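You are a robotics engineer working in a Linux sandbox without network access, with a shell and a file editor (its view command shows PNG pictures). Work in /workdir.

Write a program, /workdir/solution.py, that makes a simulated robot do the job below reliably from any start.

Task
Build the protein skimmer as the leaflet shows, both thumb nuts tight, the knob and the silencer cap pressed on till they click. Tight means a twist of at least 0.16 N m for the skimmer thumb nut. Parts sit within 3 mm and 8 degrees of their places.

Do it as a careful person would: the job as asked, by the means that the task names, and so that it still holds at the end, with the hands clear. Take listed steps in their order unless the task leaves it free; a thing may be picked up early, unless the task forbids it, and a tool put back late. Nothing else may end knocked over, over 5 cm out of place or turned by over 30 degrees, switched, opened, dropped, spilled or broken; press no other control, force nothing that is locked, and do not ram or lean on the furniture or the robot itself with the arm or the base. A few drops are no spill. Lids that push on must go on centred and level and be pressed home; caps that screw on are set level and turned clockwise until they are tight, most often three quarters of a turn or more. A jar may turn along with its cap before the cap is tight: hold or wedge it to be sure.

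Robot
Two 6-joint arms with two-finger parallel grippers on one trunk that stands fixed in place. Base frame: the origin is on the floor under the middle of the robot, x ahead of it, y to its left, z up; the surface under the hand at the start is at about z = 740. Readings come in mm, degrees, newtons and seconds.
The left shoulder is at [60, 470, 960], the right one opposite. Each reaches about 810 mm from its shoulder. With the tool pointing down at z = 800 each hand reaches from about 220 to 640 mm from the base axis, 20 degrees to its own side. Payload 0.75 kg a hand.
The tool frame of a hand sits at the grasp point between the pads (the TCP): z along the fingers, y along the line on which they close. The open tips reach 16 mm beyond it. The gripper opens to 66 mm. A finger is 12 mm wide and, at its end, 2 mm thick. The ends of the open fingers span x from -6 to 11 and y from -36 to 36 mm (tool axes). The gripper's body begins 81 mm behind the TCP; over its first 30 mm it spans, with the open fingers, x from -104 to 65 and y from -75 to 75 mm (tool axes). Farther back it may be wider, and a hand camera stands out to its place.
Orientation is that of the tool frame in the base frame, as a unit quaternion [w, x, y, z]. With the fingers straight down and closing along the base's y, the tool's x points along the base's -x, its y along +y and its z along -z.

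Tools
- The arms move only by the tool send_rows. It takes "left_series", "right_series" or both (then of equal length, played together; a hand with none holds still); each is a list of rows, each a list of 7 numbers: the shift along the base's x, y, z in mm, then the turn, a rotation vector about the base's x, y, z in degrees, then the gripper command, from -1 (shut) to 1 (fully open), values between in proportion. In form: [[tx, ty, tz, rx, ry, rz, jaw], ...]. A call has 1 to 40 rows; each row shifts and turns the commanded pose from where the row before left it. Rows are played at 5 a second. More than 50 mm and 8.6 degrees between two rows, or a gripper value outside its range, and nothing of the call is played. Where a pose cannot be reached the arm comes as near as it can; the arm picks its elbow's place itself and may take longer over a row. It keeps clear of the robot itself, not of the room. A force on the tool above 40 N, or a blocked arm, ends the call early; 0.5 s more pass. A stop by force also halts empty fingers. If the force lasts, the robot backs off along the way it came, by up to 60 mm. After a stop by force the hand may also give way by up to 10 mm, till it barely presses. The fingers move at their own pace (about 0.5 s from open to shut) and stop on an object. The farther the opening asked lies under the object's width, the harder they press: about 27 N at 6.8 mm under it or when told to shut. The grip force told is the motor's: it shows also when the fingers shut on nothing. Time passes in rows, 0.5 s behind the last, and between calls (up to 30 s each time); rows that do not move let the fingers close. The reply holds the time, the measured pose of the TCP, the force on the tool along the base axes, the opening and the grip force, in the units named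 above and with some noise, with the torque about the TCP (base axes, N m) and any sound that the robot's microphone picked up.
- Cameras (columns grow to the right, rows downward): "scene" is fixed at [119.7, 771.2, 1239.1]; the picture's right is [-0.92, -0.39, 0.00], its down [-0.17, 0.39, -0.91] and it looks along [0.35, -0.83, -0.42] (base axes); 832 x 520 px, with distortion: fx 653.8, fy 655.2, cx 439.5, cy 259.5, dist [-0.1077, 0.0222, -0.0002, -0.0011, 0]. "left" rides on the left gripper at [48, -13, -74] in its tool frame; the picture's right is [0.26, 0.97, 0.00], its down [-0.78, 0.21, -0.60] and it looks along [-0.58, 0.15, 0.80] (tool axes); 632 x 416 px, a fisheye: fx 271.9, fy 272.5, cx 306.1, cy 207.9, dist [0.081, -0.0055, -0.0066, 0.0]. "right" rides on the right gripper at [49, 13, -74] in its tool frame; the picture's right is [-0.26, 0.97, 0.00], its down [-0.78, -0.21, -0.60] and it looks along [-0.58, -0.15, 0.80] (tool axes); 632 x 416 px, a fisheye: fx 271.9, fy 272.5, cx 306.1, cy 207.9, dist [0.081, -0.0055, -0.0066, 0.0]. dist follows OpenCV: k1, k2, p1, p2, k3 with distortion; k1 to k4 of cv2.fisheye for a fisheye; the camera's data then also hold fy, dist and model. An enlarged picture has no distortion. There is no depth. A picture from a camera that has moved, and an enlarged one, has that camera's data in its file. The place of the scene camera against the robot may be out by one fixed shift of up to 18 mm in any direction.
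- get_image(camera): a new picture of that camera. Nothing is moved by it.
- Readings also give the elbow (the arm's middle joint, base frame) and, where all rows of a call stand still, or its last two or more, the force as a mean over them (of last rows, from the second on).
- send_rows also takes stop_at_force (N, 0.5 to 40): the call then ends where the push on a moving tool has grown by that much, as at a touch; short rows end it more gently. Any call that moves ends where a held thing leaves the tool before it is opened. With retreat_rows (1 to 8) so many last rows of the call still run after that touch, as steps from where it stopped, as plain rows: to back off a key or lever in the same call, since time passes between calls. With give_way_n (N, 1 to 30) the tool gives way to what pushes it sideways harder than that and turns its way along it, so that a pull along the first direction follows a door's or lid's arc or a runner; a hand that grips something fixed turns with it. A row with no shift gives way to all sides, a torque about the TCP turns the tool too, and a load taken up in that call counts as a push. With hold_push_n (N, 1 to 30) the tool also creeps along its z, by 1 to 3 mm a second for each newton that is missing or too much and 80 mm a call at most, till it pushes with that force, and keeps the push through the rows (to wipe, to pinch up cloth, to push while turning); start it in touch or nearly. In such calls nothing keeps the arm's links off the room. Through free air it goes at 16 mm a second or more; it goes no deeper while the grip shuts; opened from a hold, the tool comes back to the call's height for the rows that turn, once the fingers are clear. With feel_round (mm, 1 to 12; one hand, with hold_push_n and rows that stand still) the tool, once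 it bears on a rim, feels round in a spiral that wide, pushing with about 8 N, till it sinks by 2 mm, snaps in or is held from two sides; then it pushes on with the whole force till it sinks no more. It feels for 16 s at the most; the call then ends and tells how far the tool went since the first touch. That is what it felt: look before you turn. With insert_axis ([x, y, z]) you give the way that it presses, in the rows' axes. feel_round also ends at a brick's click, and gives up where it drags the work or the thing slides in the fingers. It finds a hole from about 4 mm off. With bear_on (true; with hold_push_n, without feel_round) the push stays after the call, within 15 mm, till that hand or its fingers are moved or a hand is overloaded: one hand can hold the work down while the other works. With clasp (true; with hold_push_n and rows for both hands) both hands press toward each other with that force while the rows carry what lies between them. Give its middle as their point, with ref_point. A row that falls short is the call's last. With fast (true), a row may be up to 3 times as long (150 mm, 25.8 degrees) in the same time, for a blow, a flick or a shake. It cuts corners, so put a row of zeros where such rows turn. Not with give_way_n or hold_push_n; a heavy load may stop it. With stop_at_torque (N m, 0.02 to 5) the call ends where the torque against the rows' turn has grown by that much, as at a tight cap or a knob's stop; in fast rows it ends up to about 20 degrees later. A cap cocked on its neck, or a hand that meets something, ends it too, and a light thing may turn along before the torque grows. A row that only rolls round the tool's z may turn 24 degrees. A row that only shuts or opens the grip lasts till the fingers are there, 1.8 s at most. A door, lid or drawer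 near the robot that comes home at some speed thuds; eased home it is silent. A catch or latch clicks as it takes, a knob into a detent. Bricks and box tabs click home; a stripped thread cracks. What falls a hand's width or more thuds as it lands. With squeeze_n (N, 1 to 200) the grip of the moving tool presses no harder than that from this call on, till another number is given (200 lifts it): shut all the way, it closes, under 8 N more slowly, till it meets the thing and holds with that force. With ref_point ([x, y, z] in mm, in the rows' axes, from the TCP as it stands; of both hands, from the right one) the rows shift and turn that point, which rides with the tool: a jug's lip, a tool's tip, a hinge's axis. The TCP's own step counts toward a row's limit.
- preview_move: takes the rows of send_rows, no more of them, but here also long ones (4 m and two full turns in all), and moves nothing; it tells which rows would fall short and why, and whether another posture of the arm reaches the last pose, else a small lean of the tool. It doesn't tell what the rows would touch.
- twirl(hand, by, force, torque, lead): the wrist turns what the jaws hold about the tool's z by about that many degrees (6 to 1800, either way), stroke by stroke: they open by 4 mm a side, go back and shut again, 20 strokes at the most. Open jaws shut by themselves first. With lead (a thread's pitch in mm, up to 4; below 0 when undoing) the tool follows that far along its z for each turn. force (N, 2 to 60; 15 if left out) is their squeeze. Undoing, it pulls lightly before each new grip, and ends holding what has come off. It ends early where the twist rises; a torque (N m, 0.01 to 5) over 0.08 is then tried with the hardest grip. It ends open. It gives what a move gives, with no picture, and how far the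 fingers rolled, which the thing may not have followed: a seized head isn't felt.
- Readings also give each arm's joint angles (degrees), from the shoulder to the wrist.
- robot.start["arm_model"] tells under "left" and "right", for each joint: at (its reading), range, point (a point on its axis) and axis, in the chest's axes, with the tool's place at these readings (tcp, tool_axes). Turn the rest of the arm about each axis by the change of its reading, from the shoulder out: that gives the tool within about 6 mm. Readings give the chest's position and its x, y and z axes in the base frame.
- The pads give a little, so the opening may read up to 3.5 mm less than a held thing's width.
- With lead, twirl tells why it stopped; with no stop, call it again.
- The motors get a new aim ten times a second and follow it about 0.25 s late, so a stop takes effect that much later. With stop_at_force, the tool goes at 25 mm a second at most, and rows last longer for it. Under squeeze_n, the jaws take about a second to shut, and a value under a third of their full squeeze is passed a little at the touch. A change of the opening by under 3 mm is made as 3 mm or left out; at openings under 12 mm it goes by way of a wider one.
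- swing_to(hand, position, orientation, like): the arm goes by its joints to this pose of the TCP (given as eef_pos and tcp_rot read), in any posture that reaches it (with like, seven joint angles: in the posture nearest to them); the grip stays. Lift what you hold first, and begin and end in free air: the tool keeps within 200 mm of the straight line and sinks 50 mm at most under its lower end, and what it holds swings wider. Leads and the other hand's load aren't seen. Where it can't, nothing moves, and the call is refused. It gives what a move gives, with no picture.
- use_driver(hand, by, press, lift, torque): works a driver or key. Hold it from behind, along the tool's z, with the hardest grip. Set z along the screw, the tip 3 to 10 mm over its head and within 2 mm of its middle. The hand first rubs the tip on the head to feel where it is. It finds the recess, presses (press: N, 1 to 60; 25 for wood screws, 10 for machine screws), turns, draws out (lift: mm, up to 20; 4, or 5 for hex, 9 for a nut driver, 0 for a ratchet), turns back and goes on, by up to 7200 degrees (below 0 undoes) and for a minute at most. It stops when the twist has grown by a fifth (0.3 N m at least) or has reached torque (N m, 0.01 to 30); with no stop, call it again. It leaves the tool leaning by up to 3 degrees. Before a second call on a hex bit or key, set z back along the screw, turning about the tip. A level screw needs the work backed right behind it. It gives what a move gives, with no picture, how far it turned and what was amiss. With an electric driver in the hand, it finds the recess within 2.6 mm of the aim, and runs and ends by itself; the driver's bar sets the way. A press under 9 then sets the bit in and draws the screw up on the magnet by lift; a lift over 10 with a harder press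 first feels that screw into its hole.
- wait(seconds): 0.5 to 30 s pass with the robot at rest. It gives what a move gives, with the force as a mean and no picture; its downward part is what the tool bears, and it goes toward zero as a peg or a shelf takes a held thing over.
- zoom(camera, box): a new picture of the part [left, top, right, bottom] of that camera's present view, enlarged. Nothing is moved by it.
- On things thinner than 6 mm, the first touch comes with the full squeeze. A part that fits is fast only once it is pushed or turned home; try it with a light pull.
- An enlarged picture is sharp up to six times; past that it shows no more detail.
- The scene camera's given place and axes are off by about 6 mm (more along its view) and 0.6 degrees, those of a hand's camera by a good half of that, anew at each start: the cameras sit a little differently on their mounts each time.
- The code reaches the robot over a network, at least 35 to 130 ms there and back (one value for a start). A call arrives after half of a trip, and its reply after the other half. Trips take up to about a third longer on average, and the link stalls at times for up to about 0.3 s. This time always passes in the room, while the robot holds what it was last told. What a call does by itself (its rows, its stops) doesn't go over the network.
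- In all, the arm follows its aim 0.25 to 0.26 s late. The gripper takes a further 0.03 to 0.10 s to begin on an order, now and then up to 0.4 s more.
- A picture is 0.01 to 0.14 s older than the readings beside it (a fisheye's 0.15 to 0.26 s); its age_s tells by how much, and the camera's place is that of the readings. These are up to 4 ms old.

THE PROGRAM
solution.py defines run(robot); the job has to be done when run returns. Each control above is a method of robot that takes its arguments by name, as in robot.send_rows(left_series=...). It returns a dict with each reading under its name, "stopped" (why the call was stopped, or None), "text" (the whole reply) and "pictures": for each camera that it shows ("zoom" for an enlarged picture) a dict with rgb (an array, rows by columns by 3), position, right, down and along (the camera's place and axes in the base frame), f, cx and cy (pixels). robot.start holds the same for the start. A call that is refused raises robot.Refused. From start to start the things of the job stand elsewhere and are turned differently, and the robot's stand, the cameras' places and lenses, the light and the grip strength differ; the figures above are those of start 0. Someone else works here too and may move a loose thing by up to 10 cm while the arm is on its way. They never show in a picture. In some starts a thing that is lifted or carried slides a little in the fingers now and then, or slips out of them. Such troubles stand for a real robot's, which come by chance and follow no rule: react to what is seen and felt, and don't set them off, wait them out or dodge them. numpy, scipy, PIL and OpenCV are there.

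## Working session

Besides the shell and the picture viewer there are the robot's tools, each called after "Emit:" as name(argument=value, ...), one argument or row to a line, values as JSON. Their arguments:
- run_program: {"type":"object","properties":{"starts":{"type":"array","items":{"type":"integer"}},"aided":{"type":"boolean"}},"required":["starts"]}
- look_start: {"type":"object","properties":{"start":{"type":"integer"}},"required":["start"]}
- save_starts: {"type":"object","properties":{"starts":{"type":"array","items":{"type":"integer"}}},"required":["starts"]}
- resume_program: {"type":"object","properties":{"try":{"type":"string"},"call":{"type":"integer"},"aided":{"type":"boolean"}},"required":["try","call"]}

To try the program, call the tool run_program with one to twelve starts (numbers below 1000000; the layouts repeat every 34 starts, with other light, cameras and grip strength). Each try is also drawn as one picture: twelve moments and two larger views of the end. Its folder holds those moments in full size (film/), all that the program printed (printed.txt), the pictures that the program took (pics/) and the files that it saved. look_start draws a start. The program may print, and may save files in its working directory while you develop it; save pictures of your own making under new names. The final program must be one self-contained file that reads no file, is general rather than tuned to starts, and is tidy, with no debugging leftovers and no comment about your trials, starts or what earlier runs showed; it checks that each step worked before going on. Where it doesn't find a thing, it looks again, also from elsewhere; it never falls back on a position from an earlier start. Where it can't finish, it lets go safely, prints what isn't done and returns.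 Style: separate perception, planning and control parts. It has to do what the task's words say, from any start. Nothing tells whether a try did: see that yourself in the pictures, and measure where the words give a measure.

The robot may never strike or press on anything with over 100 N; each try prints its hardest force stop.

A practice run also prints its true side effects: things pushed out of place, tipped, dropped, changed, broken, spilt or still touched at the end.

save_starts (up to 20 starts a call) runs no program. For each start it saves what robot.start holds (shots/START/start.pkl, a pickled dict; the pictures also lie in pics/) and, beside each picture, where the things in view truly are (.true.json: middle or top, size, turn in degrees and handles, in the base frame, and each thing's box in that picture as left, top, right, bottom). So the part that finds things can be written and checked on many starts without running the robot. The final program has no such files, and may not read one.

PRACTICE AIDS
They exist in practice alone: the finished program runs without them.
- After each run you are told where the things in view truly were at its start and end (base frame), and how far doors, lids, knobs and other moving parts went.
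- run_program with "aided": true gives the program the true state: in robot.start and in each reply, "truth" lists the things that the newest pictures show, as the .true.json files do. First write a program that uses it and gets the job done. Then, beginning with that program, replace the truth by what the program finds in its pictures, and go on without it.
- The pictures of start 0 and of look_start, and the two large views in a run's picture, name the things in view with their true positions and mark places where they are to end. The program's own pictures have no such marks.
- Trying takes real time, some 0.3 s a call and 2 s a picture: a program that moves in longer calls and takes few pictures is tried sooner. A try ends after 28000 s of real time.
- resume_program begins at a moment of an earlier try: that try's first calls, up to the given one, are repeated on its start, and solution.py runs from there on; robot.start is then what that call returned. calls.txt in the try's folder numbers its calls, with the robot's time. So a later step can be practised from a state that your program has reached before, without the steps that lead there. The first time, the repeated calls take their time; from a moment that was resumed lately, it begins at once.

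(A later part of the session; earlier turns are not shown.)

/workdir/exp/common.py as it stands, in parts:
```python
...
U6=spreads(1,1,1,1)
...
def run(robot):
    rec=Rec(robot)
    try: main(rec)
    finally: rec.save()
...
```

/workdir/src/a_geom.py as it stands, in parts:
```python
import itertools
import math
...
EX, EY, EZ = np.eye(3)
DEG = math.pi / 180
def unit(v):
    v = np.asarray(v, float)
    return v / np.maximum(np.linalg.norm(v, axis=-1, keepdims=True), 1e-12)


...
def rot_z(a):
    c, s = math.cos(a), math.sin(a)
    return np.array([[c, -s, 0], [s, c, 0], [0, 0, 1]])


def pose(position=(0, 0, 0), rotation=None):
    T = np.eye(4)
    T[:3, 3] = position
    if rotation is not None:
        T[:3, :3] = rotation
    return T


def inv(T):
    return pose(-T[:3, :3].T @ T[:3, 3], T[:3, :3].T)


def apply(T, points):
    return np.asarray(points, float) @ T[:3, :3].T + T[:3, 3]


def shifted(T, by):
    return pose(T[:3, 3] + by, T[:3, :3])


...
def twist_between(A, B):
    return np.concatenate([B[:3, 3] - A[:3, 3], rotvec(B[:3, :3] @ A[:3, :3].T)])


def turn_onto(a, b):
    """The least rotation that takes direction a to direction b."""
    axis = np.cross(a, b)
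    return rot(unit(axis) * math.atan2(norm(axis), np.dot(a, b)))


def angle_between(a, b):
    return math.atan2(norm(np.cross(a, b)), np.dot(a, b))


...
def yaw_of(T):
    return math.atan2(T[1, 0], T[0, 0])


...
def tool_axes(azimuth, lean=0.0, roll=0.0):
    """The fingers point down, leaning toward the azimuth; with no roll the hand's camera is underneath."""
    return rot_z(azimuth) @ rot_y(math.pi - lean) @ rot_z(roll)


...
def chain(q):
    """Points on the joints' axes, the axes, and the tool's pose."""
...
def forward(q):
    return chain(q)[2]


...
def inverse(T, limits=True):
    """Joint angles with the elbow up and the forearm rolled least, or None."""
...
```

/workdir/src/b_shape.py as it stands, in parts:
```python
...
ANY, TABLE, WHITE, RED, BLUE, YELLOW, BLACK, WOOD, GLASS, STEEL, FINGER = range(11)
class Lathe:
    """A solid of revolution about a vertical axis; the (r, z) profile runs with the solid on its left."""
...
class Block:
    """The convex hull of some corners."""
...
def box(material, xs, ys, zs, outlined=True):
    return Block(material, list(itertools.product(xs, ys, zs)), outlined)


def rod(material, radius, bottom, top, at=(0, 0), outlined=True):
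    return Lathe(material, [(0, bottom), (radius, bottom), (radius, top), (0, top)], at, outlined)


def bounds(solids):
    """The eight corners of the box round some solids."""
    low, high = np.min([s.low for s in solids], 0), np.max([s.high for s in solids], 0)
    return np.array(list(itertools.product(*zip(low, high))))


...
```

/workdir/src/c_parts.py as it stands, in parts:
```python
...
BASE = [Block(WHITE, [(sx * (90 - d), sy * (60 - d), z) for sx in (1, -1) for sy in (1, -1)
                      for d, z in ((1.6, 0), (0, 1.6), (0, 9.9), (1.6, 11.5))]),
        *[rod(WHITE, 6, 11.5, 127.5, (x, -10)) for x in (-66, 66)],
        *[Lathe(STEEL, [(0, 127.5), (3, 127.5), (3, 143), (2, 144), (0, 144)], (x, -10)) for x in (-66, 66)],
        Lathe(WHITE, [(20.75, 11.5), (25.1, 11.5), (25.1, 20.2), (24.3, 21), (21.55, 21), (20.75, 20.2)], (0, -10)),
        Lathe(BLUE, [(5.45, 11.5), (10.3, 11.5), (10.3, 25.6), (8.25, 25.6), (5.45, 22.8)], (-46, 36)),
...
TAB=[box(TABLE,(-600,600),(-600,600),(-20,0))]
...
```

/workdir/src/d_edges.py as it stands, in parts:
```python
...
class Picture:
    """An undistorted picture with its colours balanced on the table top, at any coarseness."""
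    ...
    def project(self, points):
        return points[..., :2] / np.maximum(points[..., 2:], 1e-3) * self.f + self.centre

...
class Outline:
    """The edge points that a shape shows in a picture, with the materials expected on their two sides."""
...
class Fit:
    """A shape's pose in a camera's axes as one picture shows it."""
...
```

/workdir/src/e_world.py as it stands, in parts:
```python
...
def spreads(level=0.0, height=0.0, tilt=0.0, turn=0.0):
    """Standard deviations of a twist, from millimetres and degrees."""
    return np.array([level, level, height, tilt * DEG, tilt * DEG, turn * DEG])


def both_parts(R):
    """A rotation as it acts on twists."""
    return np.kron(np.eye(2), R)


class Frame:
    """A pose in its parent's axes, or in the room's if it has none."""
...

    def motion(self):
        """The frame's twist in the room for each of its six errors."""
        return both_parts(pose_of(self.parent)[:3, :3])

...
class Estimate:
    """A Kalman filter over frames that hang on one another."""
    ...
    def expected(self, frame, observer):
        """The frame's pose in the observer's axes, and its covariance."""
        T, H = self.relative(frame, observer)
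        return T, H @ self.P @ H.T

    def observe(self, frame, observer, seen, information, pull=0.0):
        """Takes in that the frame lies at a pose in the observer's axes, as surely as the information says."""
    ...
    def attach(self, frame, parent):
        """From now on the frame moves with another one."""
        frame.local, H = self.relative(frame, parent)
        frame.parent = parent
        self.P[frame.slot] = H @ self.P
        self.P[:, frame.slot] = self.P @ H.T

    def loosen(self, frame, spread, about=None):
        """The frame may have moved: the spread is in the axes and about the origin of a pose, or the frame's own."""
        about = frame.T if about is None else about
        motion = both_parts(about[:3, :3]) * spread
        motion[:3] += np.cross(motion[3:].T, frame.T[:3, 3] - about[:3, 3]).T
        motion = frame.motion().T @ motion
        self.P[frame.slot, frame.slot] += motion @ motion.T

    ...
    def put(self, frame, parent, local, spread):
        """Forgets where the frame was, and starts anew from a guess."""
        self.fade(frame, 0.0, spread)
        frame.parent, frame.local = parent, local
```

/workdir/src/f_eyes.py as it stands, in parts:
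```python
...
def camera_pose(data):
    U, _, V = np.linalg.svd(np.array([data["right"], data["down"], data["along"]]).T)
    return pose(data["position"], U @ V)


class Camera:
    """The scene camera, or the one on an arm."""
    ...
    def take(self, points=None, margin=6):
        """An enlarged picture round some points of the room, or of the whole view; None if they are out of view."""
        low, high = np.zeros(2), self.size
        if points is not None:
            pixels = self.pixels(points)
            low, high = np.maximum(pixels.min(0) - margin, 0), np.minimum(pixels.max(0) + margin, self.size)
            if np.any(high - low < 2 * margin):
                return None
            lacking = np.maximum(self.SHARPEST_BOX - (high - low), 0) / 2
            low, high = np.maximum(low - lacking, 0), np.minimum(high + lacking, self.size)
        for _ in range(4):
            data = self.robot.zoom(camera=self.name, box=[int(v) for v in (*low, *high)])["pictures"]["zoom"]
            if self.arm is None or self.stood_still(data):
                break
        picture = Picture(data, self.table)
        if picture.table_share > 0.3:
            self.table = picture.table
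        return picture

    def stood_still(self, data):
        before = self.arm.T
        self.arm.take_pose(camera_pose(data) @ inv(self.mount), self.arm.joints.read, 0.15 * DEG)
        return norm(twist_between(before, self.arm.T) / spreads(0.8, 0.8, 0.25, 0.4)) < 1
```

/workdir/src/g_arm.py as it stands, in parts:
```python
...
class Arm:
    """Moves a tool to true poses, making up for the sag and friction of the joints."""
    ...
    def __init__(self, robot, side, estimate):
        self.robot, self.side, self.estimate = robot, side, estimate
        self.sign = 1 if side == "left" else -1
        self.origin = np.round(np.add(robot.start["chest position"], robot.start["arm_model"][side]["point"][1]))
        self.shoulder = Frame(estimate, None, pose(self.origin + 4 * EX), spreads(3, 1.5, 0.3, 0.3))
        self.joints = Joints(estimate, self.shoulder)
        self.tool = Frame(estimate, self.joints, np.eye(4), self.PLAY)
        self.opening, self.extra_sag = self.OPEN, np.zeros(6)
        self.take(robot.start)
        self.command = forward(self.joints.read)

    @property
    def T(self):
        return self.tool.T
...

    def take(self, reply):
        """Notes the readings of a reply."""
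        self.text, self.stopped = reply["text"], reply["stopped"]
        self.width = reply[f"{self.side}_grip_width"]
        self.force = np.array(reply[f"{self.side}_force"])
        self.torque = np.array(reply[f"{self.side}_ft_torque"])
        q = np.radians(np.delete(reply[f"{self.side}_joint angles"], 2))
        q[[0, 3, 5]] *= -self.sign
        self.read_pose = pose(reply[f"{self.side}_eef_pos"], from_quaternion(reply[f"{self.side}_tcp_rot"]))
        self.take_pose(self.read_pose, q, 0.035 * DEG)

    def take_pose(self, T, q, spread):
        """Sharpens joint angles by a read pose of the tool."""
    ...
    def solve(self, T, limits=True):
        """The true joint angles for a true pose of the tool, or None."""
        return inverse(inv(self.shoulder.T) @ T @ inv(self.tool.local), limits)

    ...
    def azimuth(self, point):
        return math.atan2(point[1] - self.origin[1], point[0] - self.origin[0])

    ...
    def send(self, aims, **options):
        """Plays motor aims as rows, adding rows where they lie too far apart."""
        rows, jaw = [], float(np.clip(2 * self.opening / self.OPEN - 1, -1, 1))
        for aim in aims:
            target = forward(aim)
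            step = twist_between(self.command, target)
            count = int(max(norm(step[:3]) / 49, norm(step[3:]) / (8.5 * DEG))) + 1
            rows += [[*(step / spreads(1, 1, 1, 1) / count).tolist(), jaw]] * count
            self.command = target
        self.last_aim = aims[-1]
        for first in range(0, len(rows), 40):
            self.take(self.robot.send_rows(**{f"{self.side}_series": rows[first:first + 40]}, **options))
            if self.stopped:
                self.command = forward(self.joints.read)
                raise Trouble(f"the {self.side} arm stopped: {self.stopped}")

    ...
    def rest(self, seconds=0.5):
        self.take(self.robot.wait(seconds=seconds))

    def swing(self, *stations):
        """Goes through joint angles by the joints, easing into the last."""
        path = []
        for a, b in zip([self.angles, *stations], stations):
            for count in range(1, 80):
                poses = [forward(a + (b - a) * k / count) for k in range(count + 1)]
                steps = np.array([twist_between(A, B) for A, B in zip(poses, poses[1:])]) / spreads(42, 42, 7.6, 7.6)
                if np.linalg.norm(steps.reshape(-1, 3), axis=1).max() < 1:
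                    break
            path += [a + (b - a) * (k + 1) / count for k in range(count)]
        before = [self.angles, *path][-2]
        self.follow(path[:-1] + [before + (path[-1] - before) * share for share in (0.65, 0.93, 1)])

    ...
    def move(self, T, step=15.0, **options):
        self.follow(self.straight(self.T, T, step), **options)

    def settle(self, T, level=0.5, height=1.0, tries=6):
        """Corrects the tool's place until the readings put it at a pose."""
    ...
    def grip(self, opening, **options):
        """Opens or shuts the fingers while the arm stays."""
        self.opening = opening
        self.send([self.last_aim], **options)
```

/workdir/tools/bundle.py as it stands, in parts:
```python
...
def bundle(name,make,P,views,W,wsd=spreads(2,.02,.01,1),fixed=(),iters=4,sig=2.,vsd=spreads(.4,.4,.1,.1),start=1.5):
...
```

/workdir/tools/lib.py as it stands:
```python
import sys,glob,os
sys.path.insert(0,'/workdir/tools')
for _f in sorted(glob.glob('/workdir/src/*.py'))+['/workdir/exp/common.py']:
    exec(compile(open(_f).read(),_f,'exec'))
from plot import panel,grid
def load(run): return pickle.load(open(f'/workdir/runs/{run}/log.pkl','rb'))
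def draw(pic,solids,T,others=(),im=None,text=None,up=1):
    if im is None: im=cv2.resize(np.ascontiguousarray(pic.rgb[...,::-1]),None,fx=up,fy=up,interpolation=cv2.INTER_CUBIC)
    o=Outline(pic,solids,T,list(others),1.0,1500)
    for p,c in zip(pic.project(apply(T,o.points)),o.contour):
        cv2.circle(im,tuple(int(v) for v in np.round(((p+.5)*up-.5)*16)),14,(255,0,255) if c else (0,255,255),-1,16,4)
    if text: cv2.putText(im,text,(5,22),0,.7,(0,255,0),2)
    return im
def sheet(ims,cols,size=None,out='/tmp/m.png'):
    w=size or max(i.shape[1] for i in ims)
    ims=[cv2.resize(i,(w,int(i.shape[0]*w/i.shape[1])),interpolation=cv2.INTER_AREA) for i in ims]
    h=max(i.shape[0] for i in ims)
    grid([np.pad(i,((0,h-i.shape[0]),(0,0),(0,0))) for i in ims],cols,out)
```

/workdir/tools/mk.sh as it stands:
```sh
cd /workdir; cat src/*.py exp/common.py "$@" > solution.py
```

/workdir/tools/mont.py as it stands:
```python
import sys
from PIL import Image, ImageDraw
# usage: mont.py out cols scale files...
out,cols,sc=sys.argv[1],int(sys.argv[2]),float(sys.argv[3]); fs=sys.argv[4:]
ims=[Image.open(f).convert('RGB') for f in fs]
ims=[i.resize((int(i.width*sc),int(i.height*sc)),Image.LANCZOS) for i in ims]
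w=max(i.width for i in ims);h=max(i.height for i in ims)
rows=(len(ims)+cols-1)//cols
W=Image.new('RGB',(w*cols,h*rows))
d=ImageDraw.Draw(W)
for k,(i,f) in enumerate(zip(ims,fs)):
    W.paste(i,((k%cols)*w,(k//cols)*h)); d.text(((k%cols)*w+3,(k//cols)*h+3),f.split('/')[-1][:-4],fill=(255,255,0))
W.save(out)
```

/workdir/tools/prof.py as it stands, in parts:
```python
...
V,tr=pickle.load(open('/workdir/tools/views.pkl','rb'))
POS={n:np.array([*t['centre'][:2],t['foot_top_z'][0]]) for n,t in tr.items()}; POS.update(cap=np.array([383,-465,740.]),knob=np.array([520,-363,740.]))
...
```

View /tmp/m.png

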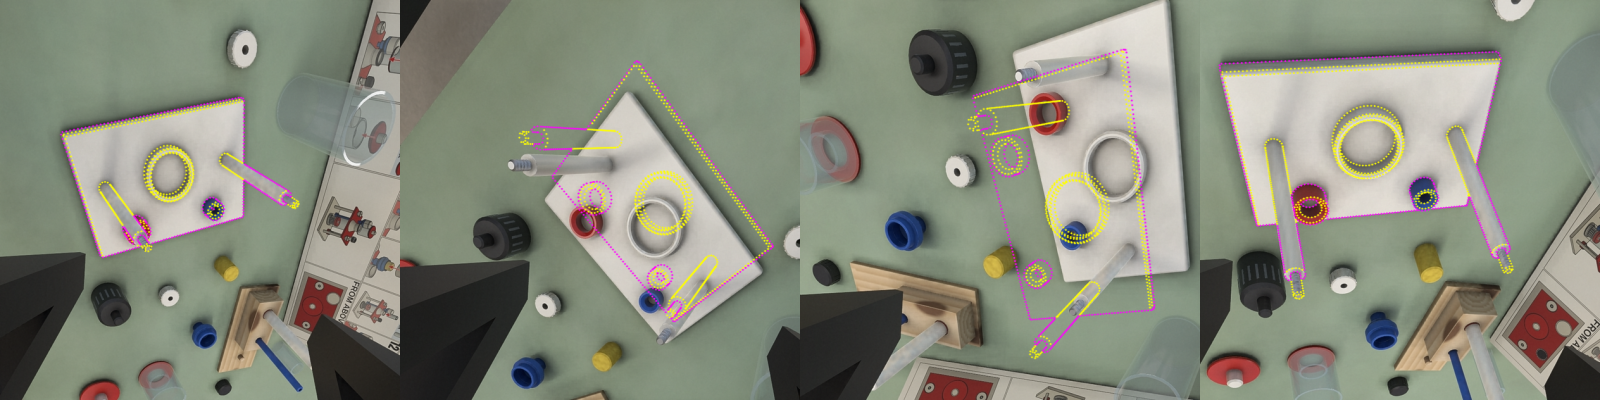

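```bash
cd /workdir/tools; cat > /tmp/a.py <<'E'
import sys; sys.path.insert(0,'/workdir/tools')
from prof import *
W=pose(POS['skimmer base'],rot_z(-170*DEG))
for v in V[1:5]:
    T=inv(v['C'])@W; pic=Picture(v['data'])
    for sd in (spreads(20,8,1,1),spreads(3,6,3,3),spreads(1,2,1,1)):
        f=Fit(pic,BASE,T,np.diag(sd**2),[(TAB,T,False)]).run(); T=f.T
    C=W@inv(T); S=pose([-64,-470,-960])
    print(f.quality,twist_between(np.eye(4),inv(v['C'])@C)/U6,(inverse(S@C@inv(v['mount']),False)-inverse(S@v['C']@inv(v['mount']),False))/DEG if inverse(S@C@inv(v['mount']),False) is not None else None, twist_between(W,v['C']@T)/U6)
E
python3 /tmp/a.py; python3 mont.py /tmp/m.png 4 0.6 ../runs/010_start3/pics/0{08,10,11,13}_zoom.png; cat ../runs/010_start3/pics/011_zoom.json
```

```text
0.6959003058014068 [ 0.94 -0.03 -0.62 -0.03 -0.11 -0.  ] [ 0.13 -0.06 -0.08 -0.14  0.07  0.26] [ 0.07 -0.33 -0.58  0.   -0.08  0.08]Traceback (most recent call last):
  File "/tmp/a.py", line 9, in <module>
    print(f.quality,twist_between(np.eye(4),inv(v['C'])@C)/U6,(inverse(S@C@inv(v['mount']),False)-inverse(S@v['C']@inv(v['mount']),False))/DEG if inverse(S@C@inv(v['mount']),False) is not None else None, twist_between(W,v['C']@T)/U6)
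                                                               ~~~~~~~~~~~~~~~~~~~~~~~~~~~~~~~~~~^~~~~~~~~~~~~~~~~~~~~~~~~~~~~~~~~~~~~~~~
TypeError: unsupported operand type(s) for -: 'float' and 'NoneType'
Traceback (most recent call last):
  File "/workdir/tools/mont.py", line 5, in <module>
    ims=[Image.open(f).convert('RGB') for f in fs]
         ~~~~~~~~~~^^^
FileNotFoundError: [Errno 2] No such file or directory: '../runs/010_start3/pics/008_zoom.png'
cat: ../runs/010_start3/pics/011_zoom.json: No such file or directory
```

View /tmp/m.png

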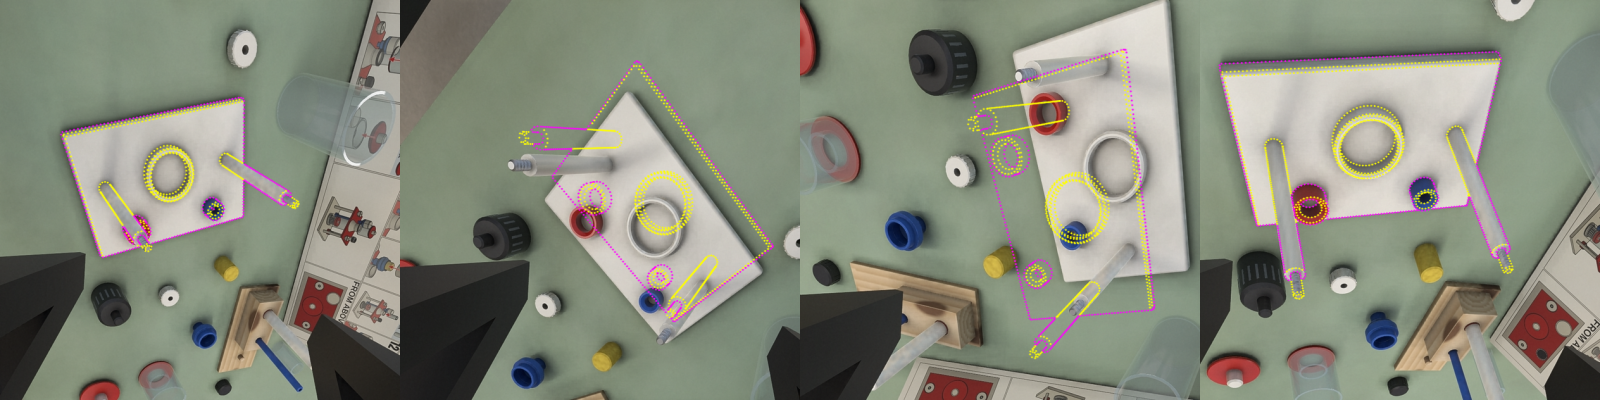

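```bash
cd /workdir/tools; sed -i 's/^    print(f.quality.*/    print(round(f.quality,2),"camera off",twist_between(v["C"],C)\/U6,"base seems off",twist_between(W,v["C"]@T)\/U6)/' /tmp/a.py; python3 /tmp/a.py; ls ../runs/010_start3/pics | head -30 | tr '\n' ' '; sed -n 8,16p ../runs/010_start3/calls.txt | cut -c1-200
```

```text
0.7 camera off [ 0.62  0.53  0.77 -0.    0.08 -0.08] base seems off [ 0.07 -0.33 -0.58  0.   -0.08  0.08]
0.66 camera off [-4.07  2.74 -8.94  1.79  1.57  0.01] base seems off [ 13.78 -13.89  12.9   -1.79  -1.57  -0.01]
0.64 camera off [ 4.53 -4.93 20.34 -2.45 -2.95 -0.08] base seems off [-26.46  23.44 -29.33   2.45   2.95   0.08]
0.7 camera off [ 0.38 -0.4  -0.11  0.04 -0.03 -0.02] base seems off [-0.46  0.18  0.23 -0.04  0.03  0.02]
000_left.json 000_left.png 000_right.json 000_right.png 000_scene.json 000_scene.png 005_zoom.json 005_zoom.png 006_zoom.json 006_zoom.png 009_zoom.json 009_zoom.png 010_zoom.json 010_zoom.png 012_zoom.json 012_zoom.png 013_zoom.json 013_zoom.png 016_zoom.json 016_zoom.png 018_zoom.json 018_zoom.png 019_zoom.json 019_zoom.png 022_zoom.json 022_zoom.png 023_zoom.json 023_zoom.png 025_zoom.json 025_zoom.png 8 12.1 s zoom
9 15.7 s send_rows
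10 15.8 s zoom
11 15.9 s zoom
12 18.0 s send_rows
13 18.1 s zoom
14 21.7 s send_rows
15 21.8 s zoom
16 21.9 s zoom
```

```bash
cd /workdir
cat > src/c_parts.py <<'E'


# ======================================================================
# The robot's hand and the parts of the kit, in mm; a part's origin is the middle of its underside
# ======================================================================

TABLE_Z = 740.0
TABLE_TOP = [box(TABLE, (215, 700), (-650, 650), (TABLE_Z - 30, TABLE_Z))]

PADS = np.array([3.55, 0.0, 13.6])
HAND_BODY = [box(FINGER, *span, outlined=False) for span in (
    ((-21, 22), (-75, 75), (-104, -76)), ((-35, 35), (-45, 45), (-104, -91)), ((-35, 35), (-35, 35), (-215, -104)),
    ((-113, -35), (-24, 24), (-140, -98)))]
ARM_LINK = [rod(FINGER, 36, -25, 325, outlined=False)]


def hand_camera(sign):
    return [box(FINGER, (22, 48), (-sign * 5, -sign * 22), (-94, -85), False),
            box(FINGER, (43, 68), (-sign * 1, -sign * 28), (-99, -70), False)]


@functools.lru_cache(maxsize=64)
def fingers(width):
    """The two fingers at an opening, in the tool's axes."""
    blade = (((-1.45, 8.55), (0.05, 1.7), 15.6), ((-19.3, 18.15), (4.95, 24.1), -34))
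    bulge = (((-19, 18), (5, 24), -33), ((-23, 28), (5.5, 28), -43), ((-27, 31), (5.5, 29), -52),
             ((-27, 28), (5.5, 29), -60))
    root = (((-20, 22), (4, 29), -60), ((-20, 22), (4, 29), -76))
    return [Block(FINGER, [(x, side * (width / 2 + y), z) for xs, ys, z in piece for x in xs for y in ys], piece is blade)
            for side in (1, -1) for piece in (blade, bulge, root)]


def tube(material, inner, outer, bottom, top):
    return Lathe(material, [(inner, bottom), (outer, bottom), (outer, top), (inner, top)])


SHAPES = {
    "base": [
        Block(WHITE, [(sx * (89.8 - d), sy * (59.8 - d), z) for sx in (1, -1) for sy in (1, -1)
                      for d, z in ((1.9, 0), (0, 1.9), (0, 10.4), (1.6, 12))]),
        *[rod(WHITE, 6, 12, 127, (x, -10)) for x in (-66, 66)],
        *[Lathe(STEEL, [(0, 127), (3, 127), (3, 143), (1.9, 144), (0, 144)], (x, -10)) for x in (-66, 66)],
        Lathe(WHITE, [(20.7, 12), (25.15, 12), (25.15, 21.35), (20.7, 21.35)], (0, -10)),
        Lathe(BLUE, [(5.45, 12), (10.25, 12), (10.25, 26), (8.25, 26), (5.45, 23)], (-46, 36)),
        Lathe(RED, [(8.55, 12), (13.3, 12), (13.3, 26), (11.4, 26), (8.55, 23)], (46, 36))],
    "seal board": [box(WOOD, (-97, 72), (-35.5, 35.5), (0, 8)), box(WOOD, (-76.5, -4.5), (-8, 8), (8, 17)),
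                   box(WOOD, (15, 66.5), (-6, 6), (8, 17))],
    "pipe stand": [box(WOOD, (-51, 117.5), (-34.5, 34.5), (0, 8)), box(WOOD, (-46, 47), (-22, 22), (8, 40))],
    "pump": [Lathe(BLACK, [(0, 0), (19, 0), (20, 1), (20, 37), (16.4, 40), (5.95, 40), (5.95, 54.5), (4.5, 56), (0, 56)])],
    "large seal": [tube(BLACK, 26, 29.15, 0.4, 4.4)],
    "bubble plate": [Lathe(RED, [(6.5, 0), (23.55, 0), (23.55, 10.5), (22.55, 11.5), (6.5, 11.5)])],
    "body tube": [tube(GLASS, 25.85, 29, 0, 110)],
    "cone plate": [
        box(RED, (-80, 80), (-36, 62), (0, 8)),
        Lathe(WHITE, [(11, 8), (29, 8), (18, 30.5), (18, 50), (15.55, 50), (14.4, 48.8), (14.4, 36), (11, 36)]),
        *[rod(RED, radius, 7, 8.02, at) for radius, at in ((3.75, (66, 0)), (3.75, (-66, 0)), (5.85, (-46, 46)),
                                                           (8.85, (46, 46)))]],
    "thumb nut": [Lathe(WHITE, [(3.4, 0), (8, 0), (8, 6), (12.55, 6), (12.55, 16), (11.5, 17), (3.4, 17)])],
    "air pipe": [Lathe(BLUE, [(2.75, 0), (4, 0), (5, 1), (5, 144), (4, 145), (2.75, 145)])],
    "outlet pipe": [Lathe(WHITE, [(5.5, 0), (7, 0), (8, 1), (8, 149), (7, 150), (5.5, 150)])],
    "silencer": [Lathe(BLUE, [(5.4, 0), (8.9, 0), (8.9, 9.7), (15, 14.2), (15, 16), (18.5, 19.3), (18.5, 27), (15, 27),
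                              (15, 35.6), (11.9, 35.6), (11.9, 18), (0, 18), (0, 12), (5.4, 12)])],
    "knob": [Lathe(BLACK, [(8.3, 0), (14.25, 0), (14.25, 11.3), (13.85, 11.8), (13.85, 15.6), (11.8, 17.7), (0, 17.7),
                           (0, 12), (8.3, 12)])],
    "foam": [Lathe(YELLOW, [(0, 0), (9.8, 0), (11.2, 1.4), (11.2, 30.5), (9.7, 32), (0, 32)])],
    "silencer cap": [Lathe(WHITE, [(15.4, 0), (18.35, 0), (18.35, 26.4), (16.35, 28.4), (0, 28.4), (0, 24), (15.4, 24)])],
    "neck tube": [tube(GLASS, 11.15, 14, 0, 63.6)],
    "small seal": [tube(BLACK, 14.6, 19, 0.5, 4.3)],
    "collection cup": [tube(RED, 14.65, 29.05, 0, 3), tube(GLASS, 26, 29.05, 3, 59.7), tube(GLASS, 14.65, 17.3, 3, 21.7)],
    "cup lid": [Lathe(RED, [(0, 0), (23.2, 0), (25.2, 2), (25.2, 6), (30, 6), (30, 9), (29, 10), (0, 10)]),
                Lathe(WHITE, [(0, 10), (9, 10), (9, 24), (7, 26), (0, 26)])],
}
E
sed -i 's/^import itertools/import functools\nimport itertools/' src/a_geom.py
python3 - <<'E'
s=open('/workdir/src/f_eyes.py').read()
s=s.replace("""        low, high = np.zeros(2), self.size
        if points""","""        low, high = np.zeros(2), self.size
        if points""").replace("""        for _ in range(4):
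            data = self.robot.zoom(camera=self.name, box=[int(v) for v in (*low, *high)])["pictures"]["zoom"]
            if self.arm is None or self.stood_still(data):
                break
""","""        data = self.robot.zoom(camera=self.name, box=[int(v) for v in (*low, *high)])["pictures"]["zoom"]
        if self.arm is not None:
            self.arm.take_pose(camera_pose(data) @ inv(self.mount), self.arm.joints.read, 0.15 * DEG)
""")
s=s[:s.index("\n    def stood_still")]+'''

class Thing:
    """A part of the kit, or a stand that parts lie on."""

    def __init__(self, name, kind, estimate):
        self.name, self.kind, self.solids = name, kind, SHAPES[kind]
        self.corners = bounds(self.solids)
        self.height = self.corners[:, 2].max()
        self.round = all(isinstance(solid, Lathe) for solid in self.solids)
        self.frame = Frame(estimate, None, np.eye(4), spreads())
        self.located = False

    @property
    def T(self):
        return self.frame.T


class World:
    """The arms, the cameras and the things, and how pictures correct what is known of them."""

    def __init__(self, robot):
        self.estimate = estimate = Estimate()
        self.arms = [Arm(robot, side, estimate) for side in ("left", "right")]
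        self.scene = Camera(robot, "scene", estimate)
        self.eyes = {arm: Camera(robot, arm.side, estimate, arm) for arm in self.arms}
        self.things = {name: Thing(name, name, estimate) for name in SHAPES if name != "thumb nut"}
        self.things.update({name: Thing(name, "thumb nut", estimate) for name in ("first nut", "second nut")})

    def located(self):
        return [thing for thing in self.things.values() if thing.located]

    def in_view(self, camera, picture, but):
        """What may hide a thing or show behind it: solids, their pose in the camera's axes, and whether that is fixed."""
        back = inv(camera.frame.T)
        placed = [(thing.solids, thing.T, not thing.frame.hangs_on(but)) for thing in self.located() if thing.frame is not but]
        for arm in self.arms:
            placed += [(solids, T, True) for solids, T in arm.bodies(arm is not camera.arm, arm.tool is not but)]
        shown = [(TABLE_TOP, back, True)]
        for solids, T, fixed in placed:
            corners = apply(back @ T, bounds(solids))
            pixels = picture.project(corners)
            if np.any(corners[:, 2] > 0) and np.all((pixels.max(0) > 0) & (pixels.min(0) < picture.size)):
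                shown.append((solids, back @ T, fixed))
        return shown

    def fit(self, camera, picture, solids, frame):
        guess, covariance = self.estimate.expected(frame, camera.frame)
        return Fit(picture, solids, guess, covariance, self.in_view(camera, picture, frame)).run()

    def accept(self, camera, fit, frame):
        """Takes a fit into the estimate, allowing for the faults of the shapes."""
        sight = fit.T[:3, 3]
        doubt = np.diag(spreads(0.06, 0.06, 0.04, 0.04) ** 2)
        doubt[:3, :3] += np.outer(sight, sight) * 0.002 ** 2
        soften = np.linalg.inv(np.eye(6) + fit.information @ doubt)
        pull = fit.pull - fit.information @ twist_between(fit.guess, fit.T)
        self.estimate.observe(frame, camera.frame, fit.T, soften @ fit.information, soften @ pull)

    def picture(self, camera, points=None, margin=6):
        if any(arm.unsettled for arm in self.arms):
            reply = camera.robot.wait(seconds=0.5)
            for arm in self.arms:
                arm.take(reply)
                arm.unsettled = False
        return camera.take(points, margin)

    def look(self, camera, *things, around=None):
        """Measures things in one new picture; gives those that were seen well."""
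        if around is None:
            around = np.vstack([apply(thing.T, thing.corners) for thing in things])
        picture, seen = self.picture(camera, around), []
        for thing in things if picture is not None else ():
            fit = self.fit(camera, picture, thing.solids, thing.frame)
            if fit.quality > 0.3 and fit.count > 30:
                self.accept(camera, fit, thing.frame)
                seen.append(thing)
        return seen

    def look_at_fingers(self, arm):
        camera = self.eyes[arm]
        picture = self.picture(camera, apply(arm.T, [[4, -40, 16], [4, 40, 16], [-10, 0, -10]]))
        fit = self.fit(camera, picture, fingers(arm.width), arm.tool)
        if fit.quality > 0.4:
            self.accept(camera, fit, arm.tool)
'''
open('/workdir/src/f_eyes.py','w').write(s)
s=open('/workdir/src/e_world.py').read()
s=s.replace('''    def motion(self):
        """The frame's twist''','''    def hangs_on(self, other):
        return self.parent is not None and (self.parent is other or self.parent.hangs_on(other))

    def motion(self):
        """The frame's twist''')
open('/workdir/src/e_world.py','w').write(s)
s=open('/workdir/src/g_arm.py').read()
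s=s.replace("""        self.command = forward(self.joints.read)

    @property
    def T""","""        self.last_aim, self.command, self.unsettled = self.joints.read, forward(self.joints.read), False

    @property
    def T""").replace("        self.last_aim = aims[-1]\n","        self.last_aim, self.unsettled = aims[-1], True\n")
s=s.replace("            for count in range(1, 80):","            for count in range(int(np.abs(b - a).max() / (9 * DEG)) + 1, 80):")
s=s.replace("""    def take(self, reply):""",'''    def bodies(self, with_camera=True, with_fingers=True):
        """The solids of the hand and the links, with their poses."""
        joints = apply(self.shoulder.T, chain(self.angles)[0])
        hand = HAND_BODY + hand_camera(self.sign) * with_camera + fingers(self.width) * with_fingers
        return [(hand, self.T)] + [(ARM_LINK, pose(a, turn_onto(EZ, unit(b - a)))) for a, b in zip(joints[1:3], joints[2:4])]

    def take(self, reply):''')
open('/workdir/src/g_arm.py','w').write(s)
s=open('/workdir/src/c_parts.py').read()
s=s.replace("def hand_camera","@functools.lru_cache\ndef hand_camera")
open('/workdir/src/c_parts.py','w').write(s)
E
cat > exp/common.py <<'E'

import pickle, time, os, traceback
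np.set_printoptions(precision=2, suppress=True, linewidth=200)
U6=spreads(1,1,1,1)
DBG=dict(n=0,t=0,f=None,keep=True)
def log(*a):
    if DBG['f'] is None: DBG['f']=open('dbg.txt','w')
    print('%d %.0f|'%(DBG['n'],DBG['t']),*a,file=DBG['f'],flush=True)
class Rec:
    def __init__(s, robot):
        s.r=robot; s.start=robot.start; s.Refused=robot.Refused; s.log=[]; s.n=0; s.tag=None
        s.log.append(dict(n=0,call='start',kw={},rep=dict(robot.start),tag=None))
    def __getattr__(s,name):
        if name.startswith('__'): raise AttributeError(name)
        f=getattr(s.r,name)
        def g(**kw):
            s.n+=1
            r=f(**kw); DBG['n']=s.n; DBG['t']=r.get('time',DBG['t']); rep=dict(r)
            rep['pictures']={c:{k:(v if k!='rgb' else cv2.imencode('.jpg',v,[1,95,7,0x111111])[1]) for k,v in p.items()} for c,p in r.get('pictures',{}).items()}
            s.log.append(dict(n=s.n,call=name,kw=kw,rep=rep,tag=s.tag)); return r
        return g
    def save(s): pickle.dump(s.log,open('log.pkl','wb'))
def draw(pic,solids,T,others=(),im=None,text=None,up=1):
    if im is None: im=cv2.resize(np.ascontiguousarray(pic.rgb[...,::-1]),None,fx=up,fy=up,interpolation=cv2.INTER_CUBIC)
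    o=Outline(pic,solids,T,list(others),1.0,700)
    for p,c in zip(pic.project(apply(T,o.points)),o.contour):
        cv2.circle(im,tuple(int(v) for v in np.round(((p+.5)*up-.5)*16)),14,(255,0,255) if c else (0,255,255),-1,16,4)
    if text: cv2.putText(im,text,(5,22),0,.7,(0,255,0),2)
    return im
def watch():
    os.makedirs('fits',exist_ok=True); plain=World.fit
    def fit(w,camera,picture,solids,frame):
        f=plain(w,camera,picture,solids,frame); name=([t.name for t in w.things.values() if t.frame is frame]+['fingers'])[0]
        d=both_parts(camera.frame.T[:3,:3])@twist_between(f.guess,f.T)/U6
        log('   fit',camera.name,name,'q%.2f n%d'%(f.quality,f.count),d.round(1))
        picture.im=draw(picture,solids,f.T,[o[:2] for o in f.others],getattr(picture,'im',None)); picture.k=getattr(picture,'k',0)+1
        cv2.putText(picture.im,'%d %s %.2f'%(DBG['n'],name,f.quality),(5,24*picture.k),0,.8,(0,255,0),2)
        cv2.imwrite('fits/%04d.jpg'%DBG['n'],picture.im); return f
    World.fit=fit
def run(robot):
    rec=Rec(robot); watch()
    try: main(rec)
    except BaseException: log(traceback.format_exc()); raise
    finally: rec.save()
NAMES={'skimmer base':'base','skimmer pump':'pump','air silencer':'silencer','silencer foam':'foam','skimmer thumb nut':'first nut','skimmer thumb nut2':'second nut'}
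def truth(r):
    d={}
    for t in r['truth']:
        n=t['name']
        while n in d: n+='2'
        d[n]=t
    return d
def cheat(w,start):
    tr={NAMES.get(n,n):t for n,t in truth(start).items()}; T={}
    for n,t in tr.items(): T[n]=pose([*t['centre'][:2],t['foot_top_z'][0]],rot_z(t['yaw']*DEG))
    T['cone plate']=T['cone plate']@pose([0,-13,0]); T['seal board']=T['large seal']@pose([40,0,-17]); T['pipe stand']=T['outlet pipe']@pose([25,0,-8])
    if abs(T['base'][0,3]-405)<3: T['knob']=pose([521,-364,740]); T['silencer cap']=pose([387,-469.5,740])
    for n in T:
        t=w.things[n]; t.located=True; w.estimate.put(t.frame,None,T[n],spreads(1 if n=='base' else 2,.1,.02,0 if t.round else 1))
def view(A,target,dist,az,el,d=(-.25,0,1),roll=0):
    ray=np.array([math.cos(az)*math.cos(el),math.sin(az)*math.cos(el),-math.sin(el)]); eye=target-ray*dist
    R=tool_axes(A.azimuth(eye),0,roll); R=turn_onto(R@unit(d),ray)@R
    return A.solve(pose(eye-R@[48,-13*A.sign,-74],R))
def home(A): return A.solve(pose([280,430*A.sign,1050],tool_axes(0)))
def calibrate(w):
    B=w.things['base']
    for A in w.arms: A.swing(home(A)); w.look_at_fingers(A)
    for A in w.arms:
        c=B.T[:3,3]+[0,0,50]
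        for dist,daz,el,roll in ((380,0,50,0),(330,.7,55,-1),(330,-.6,50,1)):
            A.swing(view(A,c,dist,A.azimuth(c)+daz*A.sign,el*DEG,roll=roll)); w.look(w.eyes[A],B)
        A.swing(home(A)); log(A.joints.offsets/DEG)
    w.look(w.scene,B)
E
python3 - <<'E'
s=open('/workdir/tools/lib.py').read(); a=s.index('def draw'); b=s.index('def sheet')
s=s[:a]+"def rgb(d): return dict(d,rgb=cv2.imdecode(d['rgb'],1)) if d['rgb'].ndim<3 else d\n"+s[b:]; open('/workdir/tools/lib.py','w').write(s)
E
cat > exp/e8.py <<'E'
def at(A,p,az=None,lean=0,roll=0):
    R=tool_axes(A.azimuth(p) if az is None else az,lean*DEG,roll*DEG); return pose(p-R@PADS,R)
def reach(w,A,t,local,opening=66,**k):
    G=lambda:at(A,apply(t.T,local),**k); A.opening=opening
    A.swing(A.solve(shifted(G(),[0,0,930-G()[2,3]]))); A.move(shifted(G(),[0,0,t.height-local[2]+15]),25); w.look(w.eyes[A],t); A.move(G(),8); A.settle(G(),.6,.6); log('at',t.name,twist_between(G(),A.T)/U6)
def snap(w,t,A,m=10):
    for c in (w.eyes[A],w.scene):
        p=w.picture(c,apply(t.T,t.corners),m)
        if p: cv2.imwrite('fits/%04d.jpg'%DBG['n'],p.rgb[...,::-1])
def hold(w,A,t): w.estimate.attach(t.frame,A.tool); w.estimate.loosen(t.frame,spreads(1,.5,2,1))
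def inhand(w,A,t): w.estimate.loosen(t.frame,spreads(.5,.5,3,1),A.T@pose(PADS)); w.look(w.eyes[A],t); w.look(w.scene,t); log('width',A.width,'tilt %.1f'%(angle_between(t.T[:3,2],EZ)/DEG))
def main(r):
    w=World(r); cheat(w,r.start); calibrate(w); L,R=w.arms; S=w.things
    gf=lambda A:r.log[-1]['rep'][A.side+'_gripper_force']
    for n,D in(('large seal',58),('small seal',38)):
        t=S[n]; reach(w,L,t,[0,0,1.5],az=yaw_of(S['seal board'].T),opening=D+8)
        for o in (D-1,D-4.5,D-8):
            L.grip(o); L.rest(); log(n,'asked',o,'width',L.width,gf(L)); snap(w,t,L)
        hold(w,L,t); T=L.T; L.move(shifted(T,[0,0,60])); snap(w,t,L); log(L.width); L.move(T); L.settle(T); L.grip(D+8); w.estimate.attach(t.frame,None); L.move(shifted(T,[0,0,160]),30)
    for A,n,z,lean in((R,'pump',30,0),(R,'silencer',23,20),(R,'knob',11,0),(R,'silencer cap',20,0),(R,'outlet pipe',130,20),(R,'collection cup',48,0),(L,'bubble plate',6.5,0),(L,'cone plate',40,10)):
        t=S[n]; reach(w,A,t,[0,0,z],lean=lean); T=A.T; A.grip(0); log(n,A.width,gf(A),'moved',twist_between(T,A.T)/U6); hold(w,A,t); T=A.T
        A.move(shifted(T,[0,0,45]),8); inhand(w,A,t); up=shifted(T,[0,0,200]); A.move(up,30)
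        for az,le in ((70 if A is R else 95,105),) if 'pipe' not in n else ((60,45),):
            A.swing(A.solve(at(A,np.array([330,0 if A is R else 500,1060]),az*DEG,le),False)); inhand(w,A,t)
        A.swing(A.solve(up)); A.move(shifted(T,[0,0,45]),30); inhand(w,A,t); A.settle(shifted(T,[0,0,36])); A.move(T,6); A.settle(T); A.grip(66); w.estimate.attach(t.frame,None); A.move(up,30)
        if n=='collection cup': R.swing(home(R))
    t=S['base']; reach(w,L,t,[0,-10,17.5],lean=10,roll=0,az=-45*DEG); L.grip(0); log('base',L.width,gf(L)); hold(w,L,t); T=L.T
    L.move(shifted(T,[0,0,40]),5); log(twist_between(T,L.T)/U6,L.force); inhand(w,L,t)
    T2=at(L,np.array([300,30,757.5]),-45*DEG-60*DEG,10); L.move(shifted(T2,[0,0,40])); inhand(w,L,t); L.move(T2,5); L.grip(66); L.move(shifted(T2,[0,0,170]),20); r.get_image(camera='scene')
E
sh tools/mk.sh exp/e8.py; python3 -c "import solution"
```

```text
(no output)
```

Emit:
run_program(
  starts=[3],
  aided=true,
)

```text
start 3: the program crashed; ended at 526 s after 295 calls; force stops 0; side effects: none; picture: runs/011_start3/film.png
truly, at the start (base frame, mm): skimmer base middle [405.0, 3.0, 812.0], turned -170.0 degrees; large seal middle [278.0, 281.0, 759.0], turned -80.0 degrees; skimmer pump middle [330.0, -129.0, 768.0], turned -18.0 degrees; bubble plate middle [416.0, 174.0, 746.0], turned 84.0 degrees; body tube middle [558.0, 72.0, 795.0], turned 22.0 degrees; cone plate middle [585.0, 306.0, 765.0], turned 169.0 degrees; outlet pipe middle [556.0, -178.0, 823.0], turned -96.0 degrees; air pipe middle [550.0, -228.0, 820.0], turned -96.0 degrees; air silencer middle [461.0, -208.0, 758.0], turned 146.0 degrees; silencer foam middle [487.0, -105.0, 756.0], turned 20.0 degrees; neck tube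 middle [632.0, -297.0, 772.0], turned -82.0 degrees; small seal middle [292.0, 203.0, 759.0], turned -80.0 degrees; collection cup middle [392.0, -288.0, 770.0], turned -70.0 degrees; cup lid middle [301.0, -297.0, 753.0], turned -97.0 degrees; skimmer thumb nut middle [474.0, 114.0, 748.0], turned 1.0 degrees; skimmer thumb nut middle [408.0, -137.0, 748.0], turned -145.0 degrees
truly, at the end (base frame, mm): skimmer base middle [405.0, 3.0, 812.0], turned -170.0 degrees; large seal middle [281.0, 280.0, 759.0], turned -79.0 degrees; skimmer pump middle [473.0, -223.0, 760.0], turned 100.0 degrees; bubble plate middle [416.0, 174.0, 746.0], turned 84.0 degrees; body tube middle [558.0, 72.0, 795.0], turned 22.0 degrees; cone plate middle [585.0, 306.0, 765.0], turned 169.0 degrees; outlet pipe middle [556.0, -178.0, 823.0], turned -96.0 degrees; air pipe middle [550.0, -228.0, 820.0], turned -96.0 degrees; air silencer middle [466.0, -265.0, 758.0], turned 131.0 degrees; silencer foam middle [492.0, -113.0, 756.0], turned 53.0 degrees; neck tube middle [632.0, -297.0, 772.0], turned -82.0 degrees; small seal middle [296.0, 200.0, 759.0], turned -78.0 degrees; collection cup middle [392.0, -288.0, 770.0], turned -70.0 degrees; cup lid middle [301.0, -297.0, 753.0], turned -97.0 degrees; skimmer thumb nut middle [474.0, 114.0, 748.0], turned 1.0 degrees; skimmer thumb nut middle [408.0, -137.0, 748.0], turned -145.0 degrees
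Traceback (most recent call last):
  File "solution.py", line 1104, in run
    try: main(rec)
         ~~~~^^^^^
  File "solution.py", line 1157, in main
    A.move(shifted(T,[0,0,45]),8); inhand(w,A,t); up=shifted(T,[0,0,200]); A.move(up,30)
                                                                           ~~~~~~^^^^^^^
  File "solution.py", line 1048, in move
    self.follow(self.straight(self.T, T, step), **options)
                ~~~~~~~~~~~~~^^^^^^^^^^^^^^^^^
  File "solution.py", line 1044, in straight
    raise Trouble(f"the {self.side} arm cannot reach along its way")
<run_path>.Trouble: the right arm cannot reach along its way
```

```bash
cd /workdir; cut -c1-130 runs/011_start3/dbg.txt | head -90; ls runs/011_start3/fits | tr '\n' ' '; cat > tools/f.sh <<'E'
# usage: f.sh run cols scale n1 n2 ...  (a-b = range)
cd /workdir; r=$(ls -d runs/$1* | tail -1); c=$2; s=$3; shift 3; F=""
for n in "$@"; do for k in $(seq ${n%-*} ${n#*-}); do f=$r/fits/$(printf %04d $k).jpg; [ -f $f ] && F="$F $f"; done; done
python3 tools/mont.py /tmp/m.png $c $s $F
E
```

```text
3 4|    fit left fingers q0.91 n317 [-1.5 -3.1 -0.5 -0.  -0.1 -0.4]
6 8|    fit right fingers q0.94 n302 [-0.5  2.6  2.   0.3 -0.2  0. ]
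9 12|    fit left base q0.75 n450 [ -0.2 -21.4  14.5  -2.7  -1.1  -1.7]
12 16|    fit left base q0.68 n450 [-1.5  1.8 -1.9  0.4  0.5 -0.2]
15 21|    fit left base q0.74 n450 [-0.1 -0.2 -0.2 -0.1  0.   0. ]
16 25| [-0.27  0.18 -0.09  2.2   2.46 -2.93]
19 29|    fit right base q0.64 n450 [ 4.3 13.5  8.9  2.4  0.6 -2.5]
22 34|    fit right base q0.62 n450 [-1.5 -2.1 -2.7 -0.4  0.3  0. ]
25 41|    fit right base q0.68 n450 [-1.2  0.8  1.4  0.3  0.1  0.2]
26 44| [ 0.38 -0.34  0.33 -1.43  1.43 -1.7 ]
28 45|    fit scene base q0.59 n450 [ 2.3 -6.6 10.6  0.3 -0.1 -0. ]
32 51|    fit left large seal q0.92 n450 [-0.4 -0.8 -0.5 -0.   0.  -0. ]
39 58| at large seal [-2.36 -0.7   6.17 -0.61  0.87 -0.5 ]
41 60| large seal asked 57 width 57.0 0.1
46 63| large seal asked 53.5 width 54.0 0.1
51 66| large seal asked 50 width 49.9 0.0
58 70| 49.9
71 84|    fit left small seal q0.84 n450 [-0.  -0.9  0.5 -0.  -0.  -0. ]
78 90| at small seal [ 1.05 -0.92  0.82  0.06 -0.06 -0.21]
80 92| small seal asked 37 width 37.5 0.9
85 96| small seal asked 33.5 width 33.9 0.8
90 100| small seal asked 30 width 30.4 0.8
97 104| 30.1
110 119|    fit right pump q0.55 n450 [ 0.2  0.5 -0.1  0.   0.   0. ]
117 126| at pump [ 0.52  0.92  1.86  0.26 -0.09  0.22]
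118 128| pump 39.0 24.1 moved [ 0.27  1.06 -0.29 -0.07  0.04 -0.14]
121 130|    fit right pump q0.48 n450 [-0.5  0.4  0.1 -0.  -0.1 -0. ]
122 130|    fit scene pump q0.76 n230 [-0.5 -1.7 -0.4 -0.2 -0.1 -0.1]
122 130| width 39.0 tilt 0.2
126 138|    fit right pump q0.60 n450 [-0.1 -0.   0.   0.1 -0.1  0.2]
127 138|    fit scene pump q0.00 n0 [0. 0. 0. 0. 0. 0.]
127 138| width 39.0 tilt 104.1
131 143|    fit right pump q0.53 n450 [-0.1 -0.2  0.1  0.  -0.1 -0. ]
132 143|    fit scene pump q0.64 n172 [-1.7 -2.  -1.9  0.   0.1  0.4]
132 143| width 39.0 tilt 59.1
159 254| at silencer [ 22.14 126.13 158.52  29.02 -33.45   4.97]
160 255| silencer 0.0 19.1 moved [-0.1  -0.56  0.05  0.09  0.03 -0.14]
163 259|    fit scene silencer q0.11 n343 [-2.9 -1.6  0.3  4.5 -1.   2. ]
163 259| width 0.0 tilt 44.2
167 263|    fit scene silencer q0.10 n408 [ 10.   14.2  14.4  18.6 -12.2  -7.1]
167 263| width 0.0 tilt 64.3
171 266|    fit scene silencer q0.10 n407 [  9.6  15.1  14.6  19.9 -11.5  -7.6]
171 266| width 0.0 tilt 64.3
200 330| at knob [-40.12 175.69 203.64  31.26 -46.75   1.16]
201 331| knob 0.0 19.1 moved [ 0.19 -1.17 -0.2  -0.49 -0.15  0.32]
204 335|    fit scene knob q0.09 n176 [ 8.4 -6.  14.7  5.9 -5.6  1.9]
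204 335| width 0.0 tilt 54.7
207 339| width 0.0 tilt 82.3
210 342| width 0.0 tilt 82.8
241 441| at silencer cap [-63.77 222.68 283.72  32.63 -39.67 -22.21]
242 442| silencer cap 0.0 19.1 moved [-0.22 -0.33 -0.1  -0.05 -0.11  0.11]
245 446|    fit right silencer cap q0.15 n100 [ -3.8  13.6 -15.3   2.8   2.8   5.5]
246 446|    fit scene silencer cap q0.05 n164 [33.  -2.5 23.3 -2.8 -2.1  1.5]
246 446| width 0.0 tilt 50.1
250 449|    fit right silencer cap q0.26 n63 [56.4  7.4 45.  -0.  -9.7  9.7]
251 449|    fit scene silencer cap q0.04 n157 [-49.7 -24.5 -24.6   3.6  -1.9 -10.6]
251 449| width 0.0 tilt 54.5
256 454|    fit right silencer cap q0.20 n64 [57.5  8.4 45.  -1.9 -9.4  5.8]
257 454|    fit scene silencer cap q0.03 n141 [-58.4 -10.2 -44.6   2.    8.6  -6.1]
257 454| width 0.0 tilt 54.8
278 497|    fit right outlet pipe q0.72 n41 [-1.1 -1.4 -0.3 -0.2  0.1 -0. ]
290 522| at outlet pipe [-221.06   16.84  368.29   44.67   -1.2   -50.17]
291 523| outlet pipe 0.0 19.6 moved [-0.35 -0.19 -0.29 -0.07  0.12  0.14]
294 526|    fit right outlet pipe q0.18 n223 [-29.4 -51.1 -13.9 -12.4   5.2  -4.3]
295 526|    fit scene outlet pipe q0.33 n195 [-34.3  15.8 -20.6  -4.6  12.3   4.1]
295 526| width 0.0 tilt 5.9
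295 526| Traceback (most recent call last):
  File "solution.py", line 1104, in run
    try: main(rec)
         ~~~~^^^^^
  File "solution.py", line 1157, in main
    A.move(shifted(T,[0,0,45]),8); inhand(w,A,t); up=shifted(T,[0,0,200]); A.move(up,30)
                                                                           ~~~~~~^^^^^^^
  File "solution.py", line 1048, in move
    self.follow(self.straight(self.T, T, step), **options)
                ~~~~~~~~~~~~~^^^^^^^^^^^^^^^^^
  File "solution.py", line 1044, in straight
    raise Trouble(f"the {self.side} arm cannot reach along its way")
<run_path>.Trouble: the right arm cannot reach along its way

0003.jpg 0006.jpg 0009.jpg 0012.jpg 0015.jpg 0019.jpg 0022.jpg 0025.jpg 0028.jpg 0032.jpg 0043.jpg 0044.jpg 0048.jpg 0049.jpg 0053.jpg 0054.jpg 0057.jpg 0058.jpg 0071.jpg 0082.jpg 0083.jpg 0087.jpg 0088.jpg 0092.jpg 0093.jpg 0096.jpg 0097.jpg 0110.jpg 0121.jpg 0122.jpg 0126.jpg 0127.jpg 0131.jpg 0132.jpg 0163.jpg 0167.jpg 0171.jpg 0204.jpg 0245.jpg 0246.jpg 0250.jpg 0251.jpg 0256.jpg 0257.jpg 0278.jpg 0294.jpg 0295.jpg 
```

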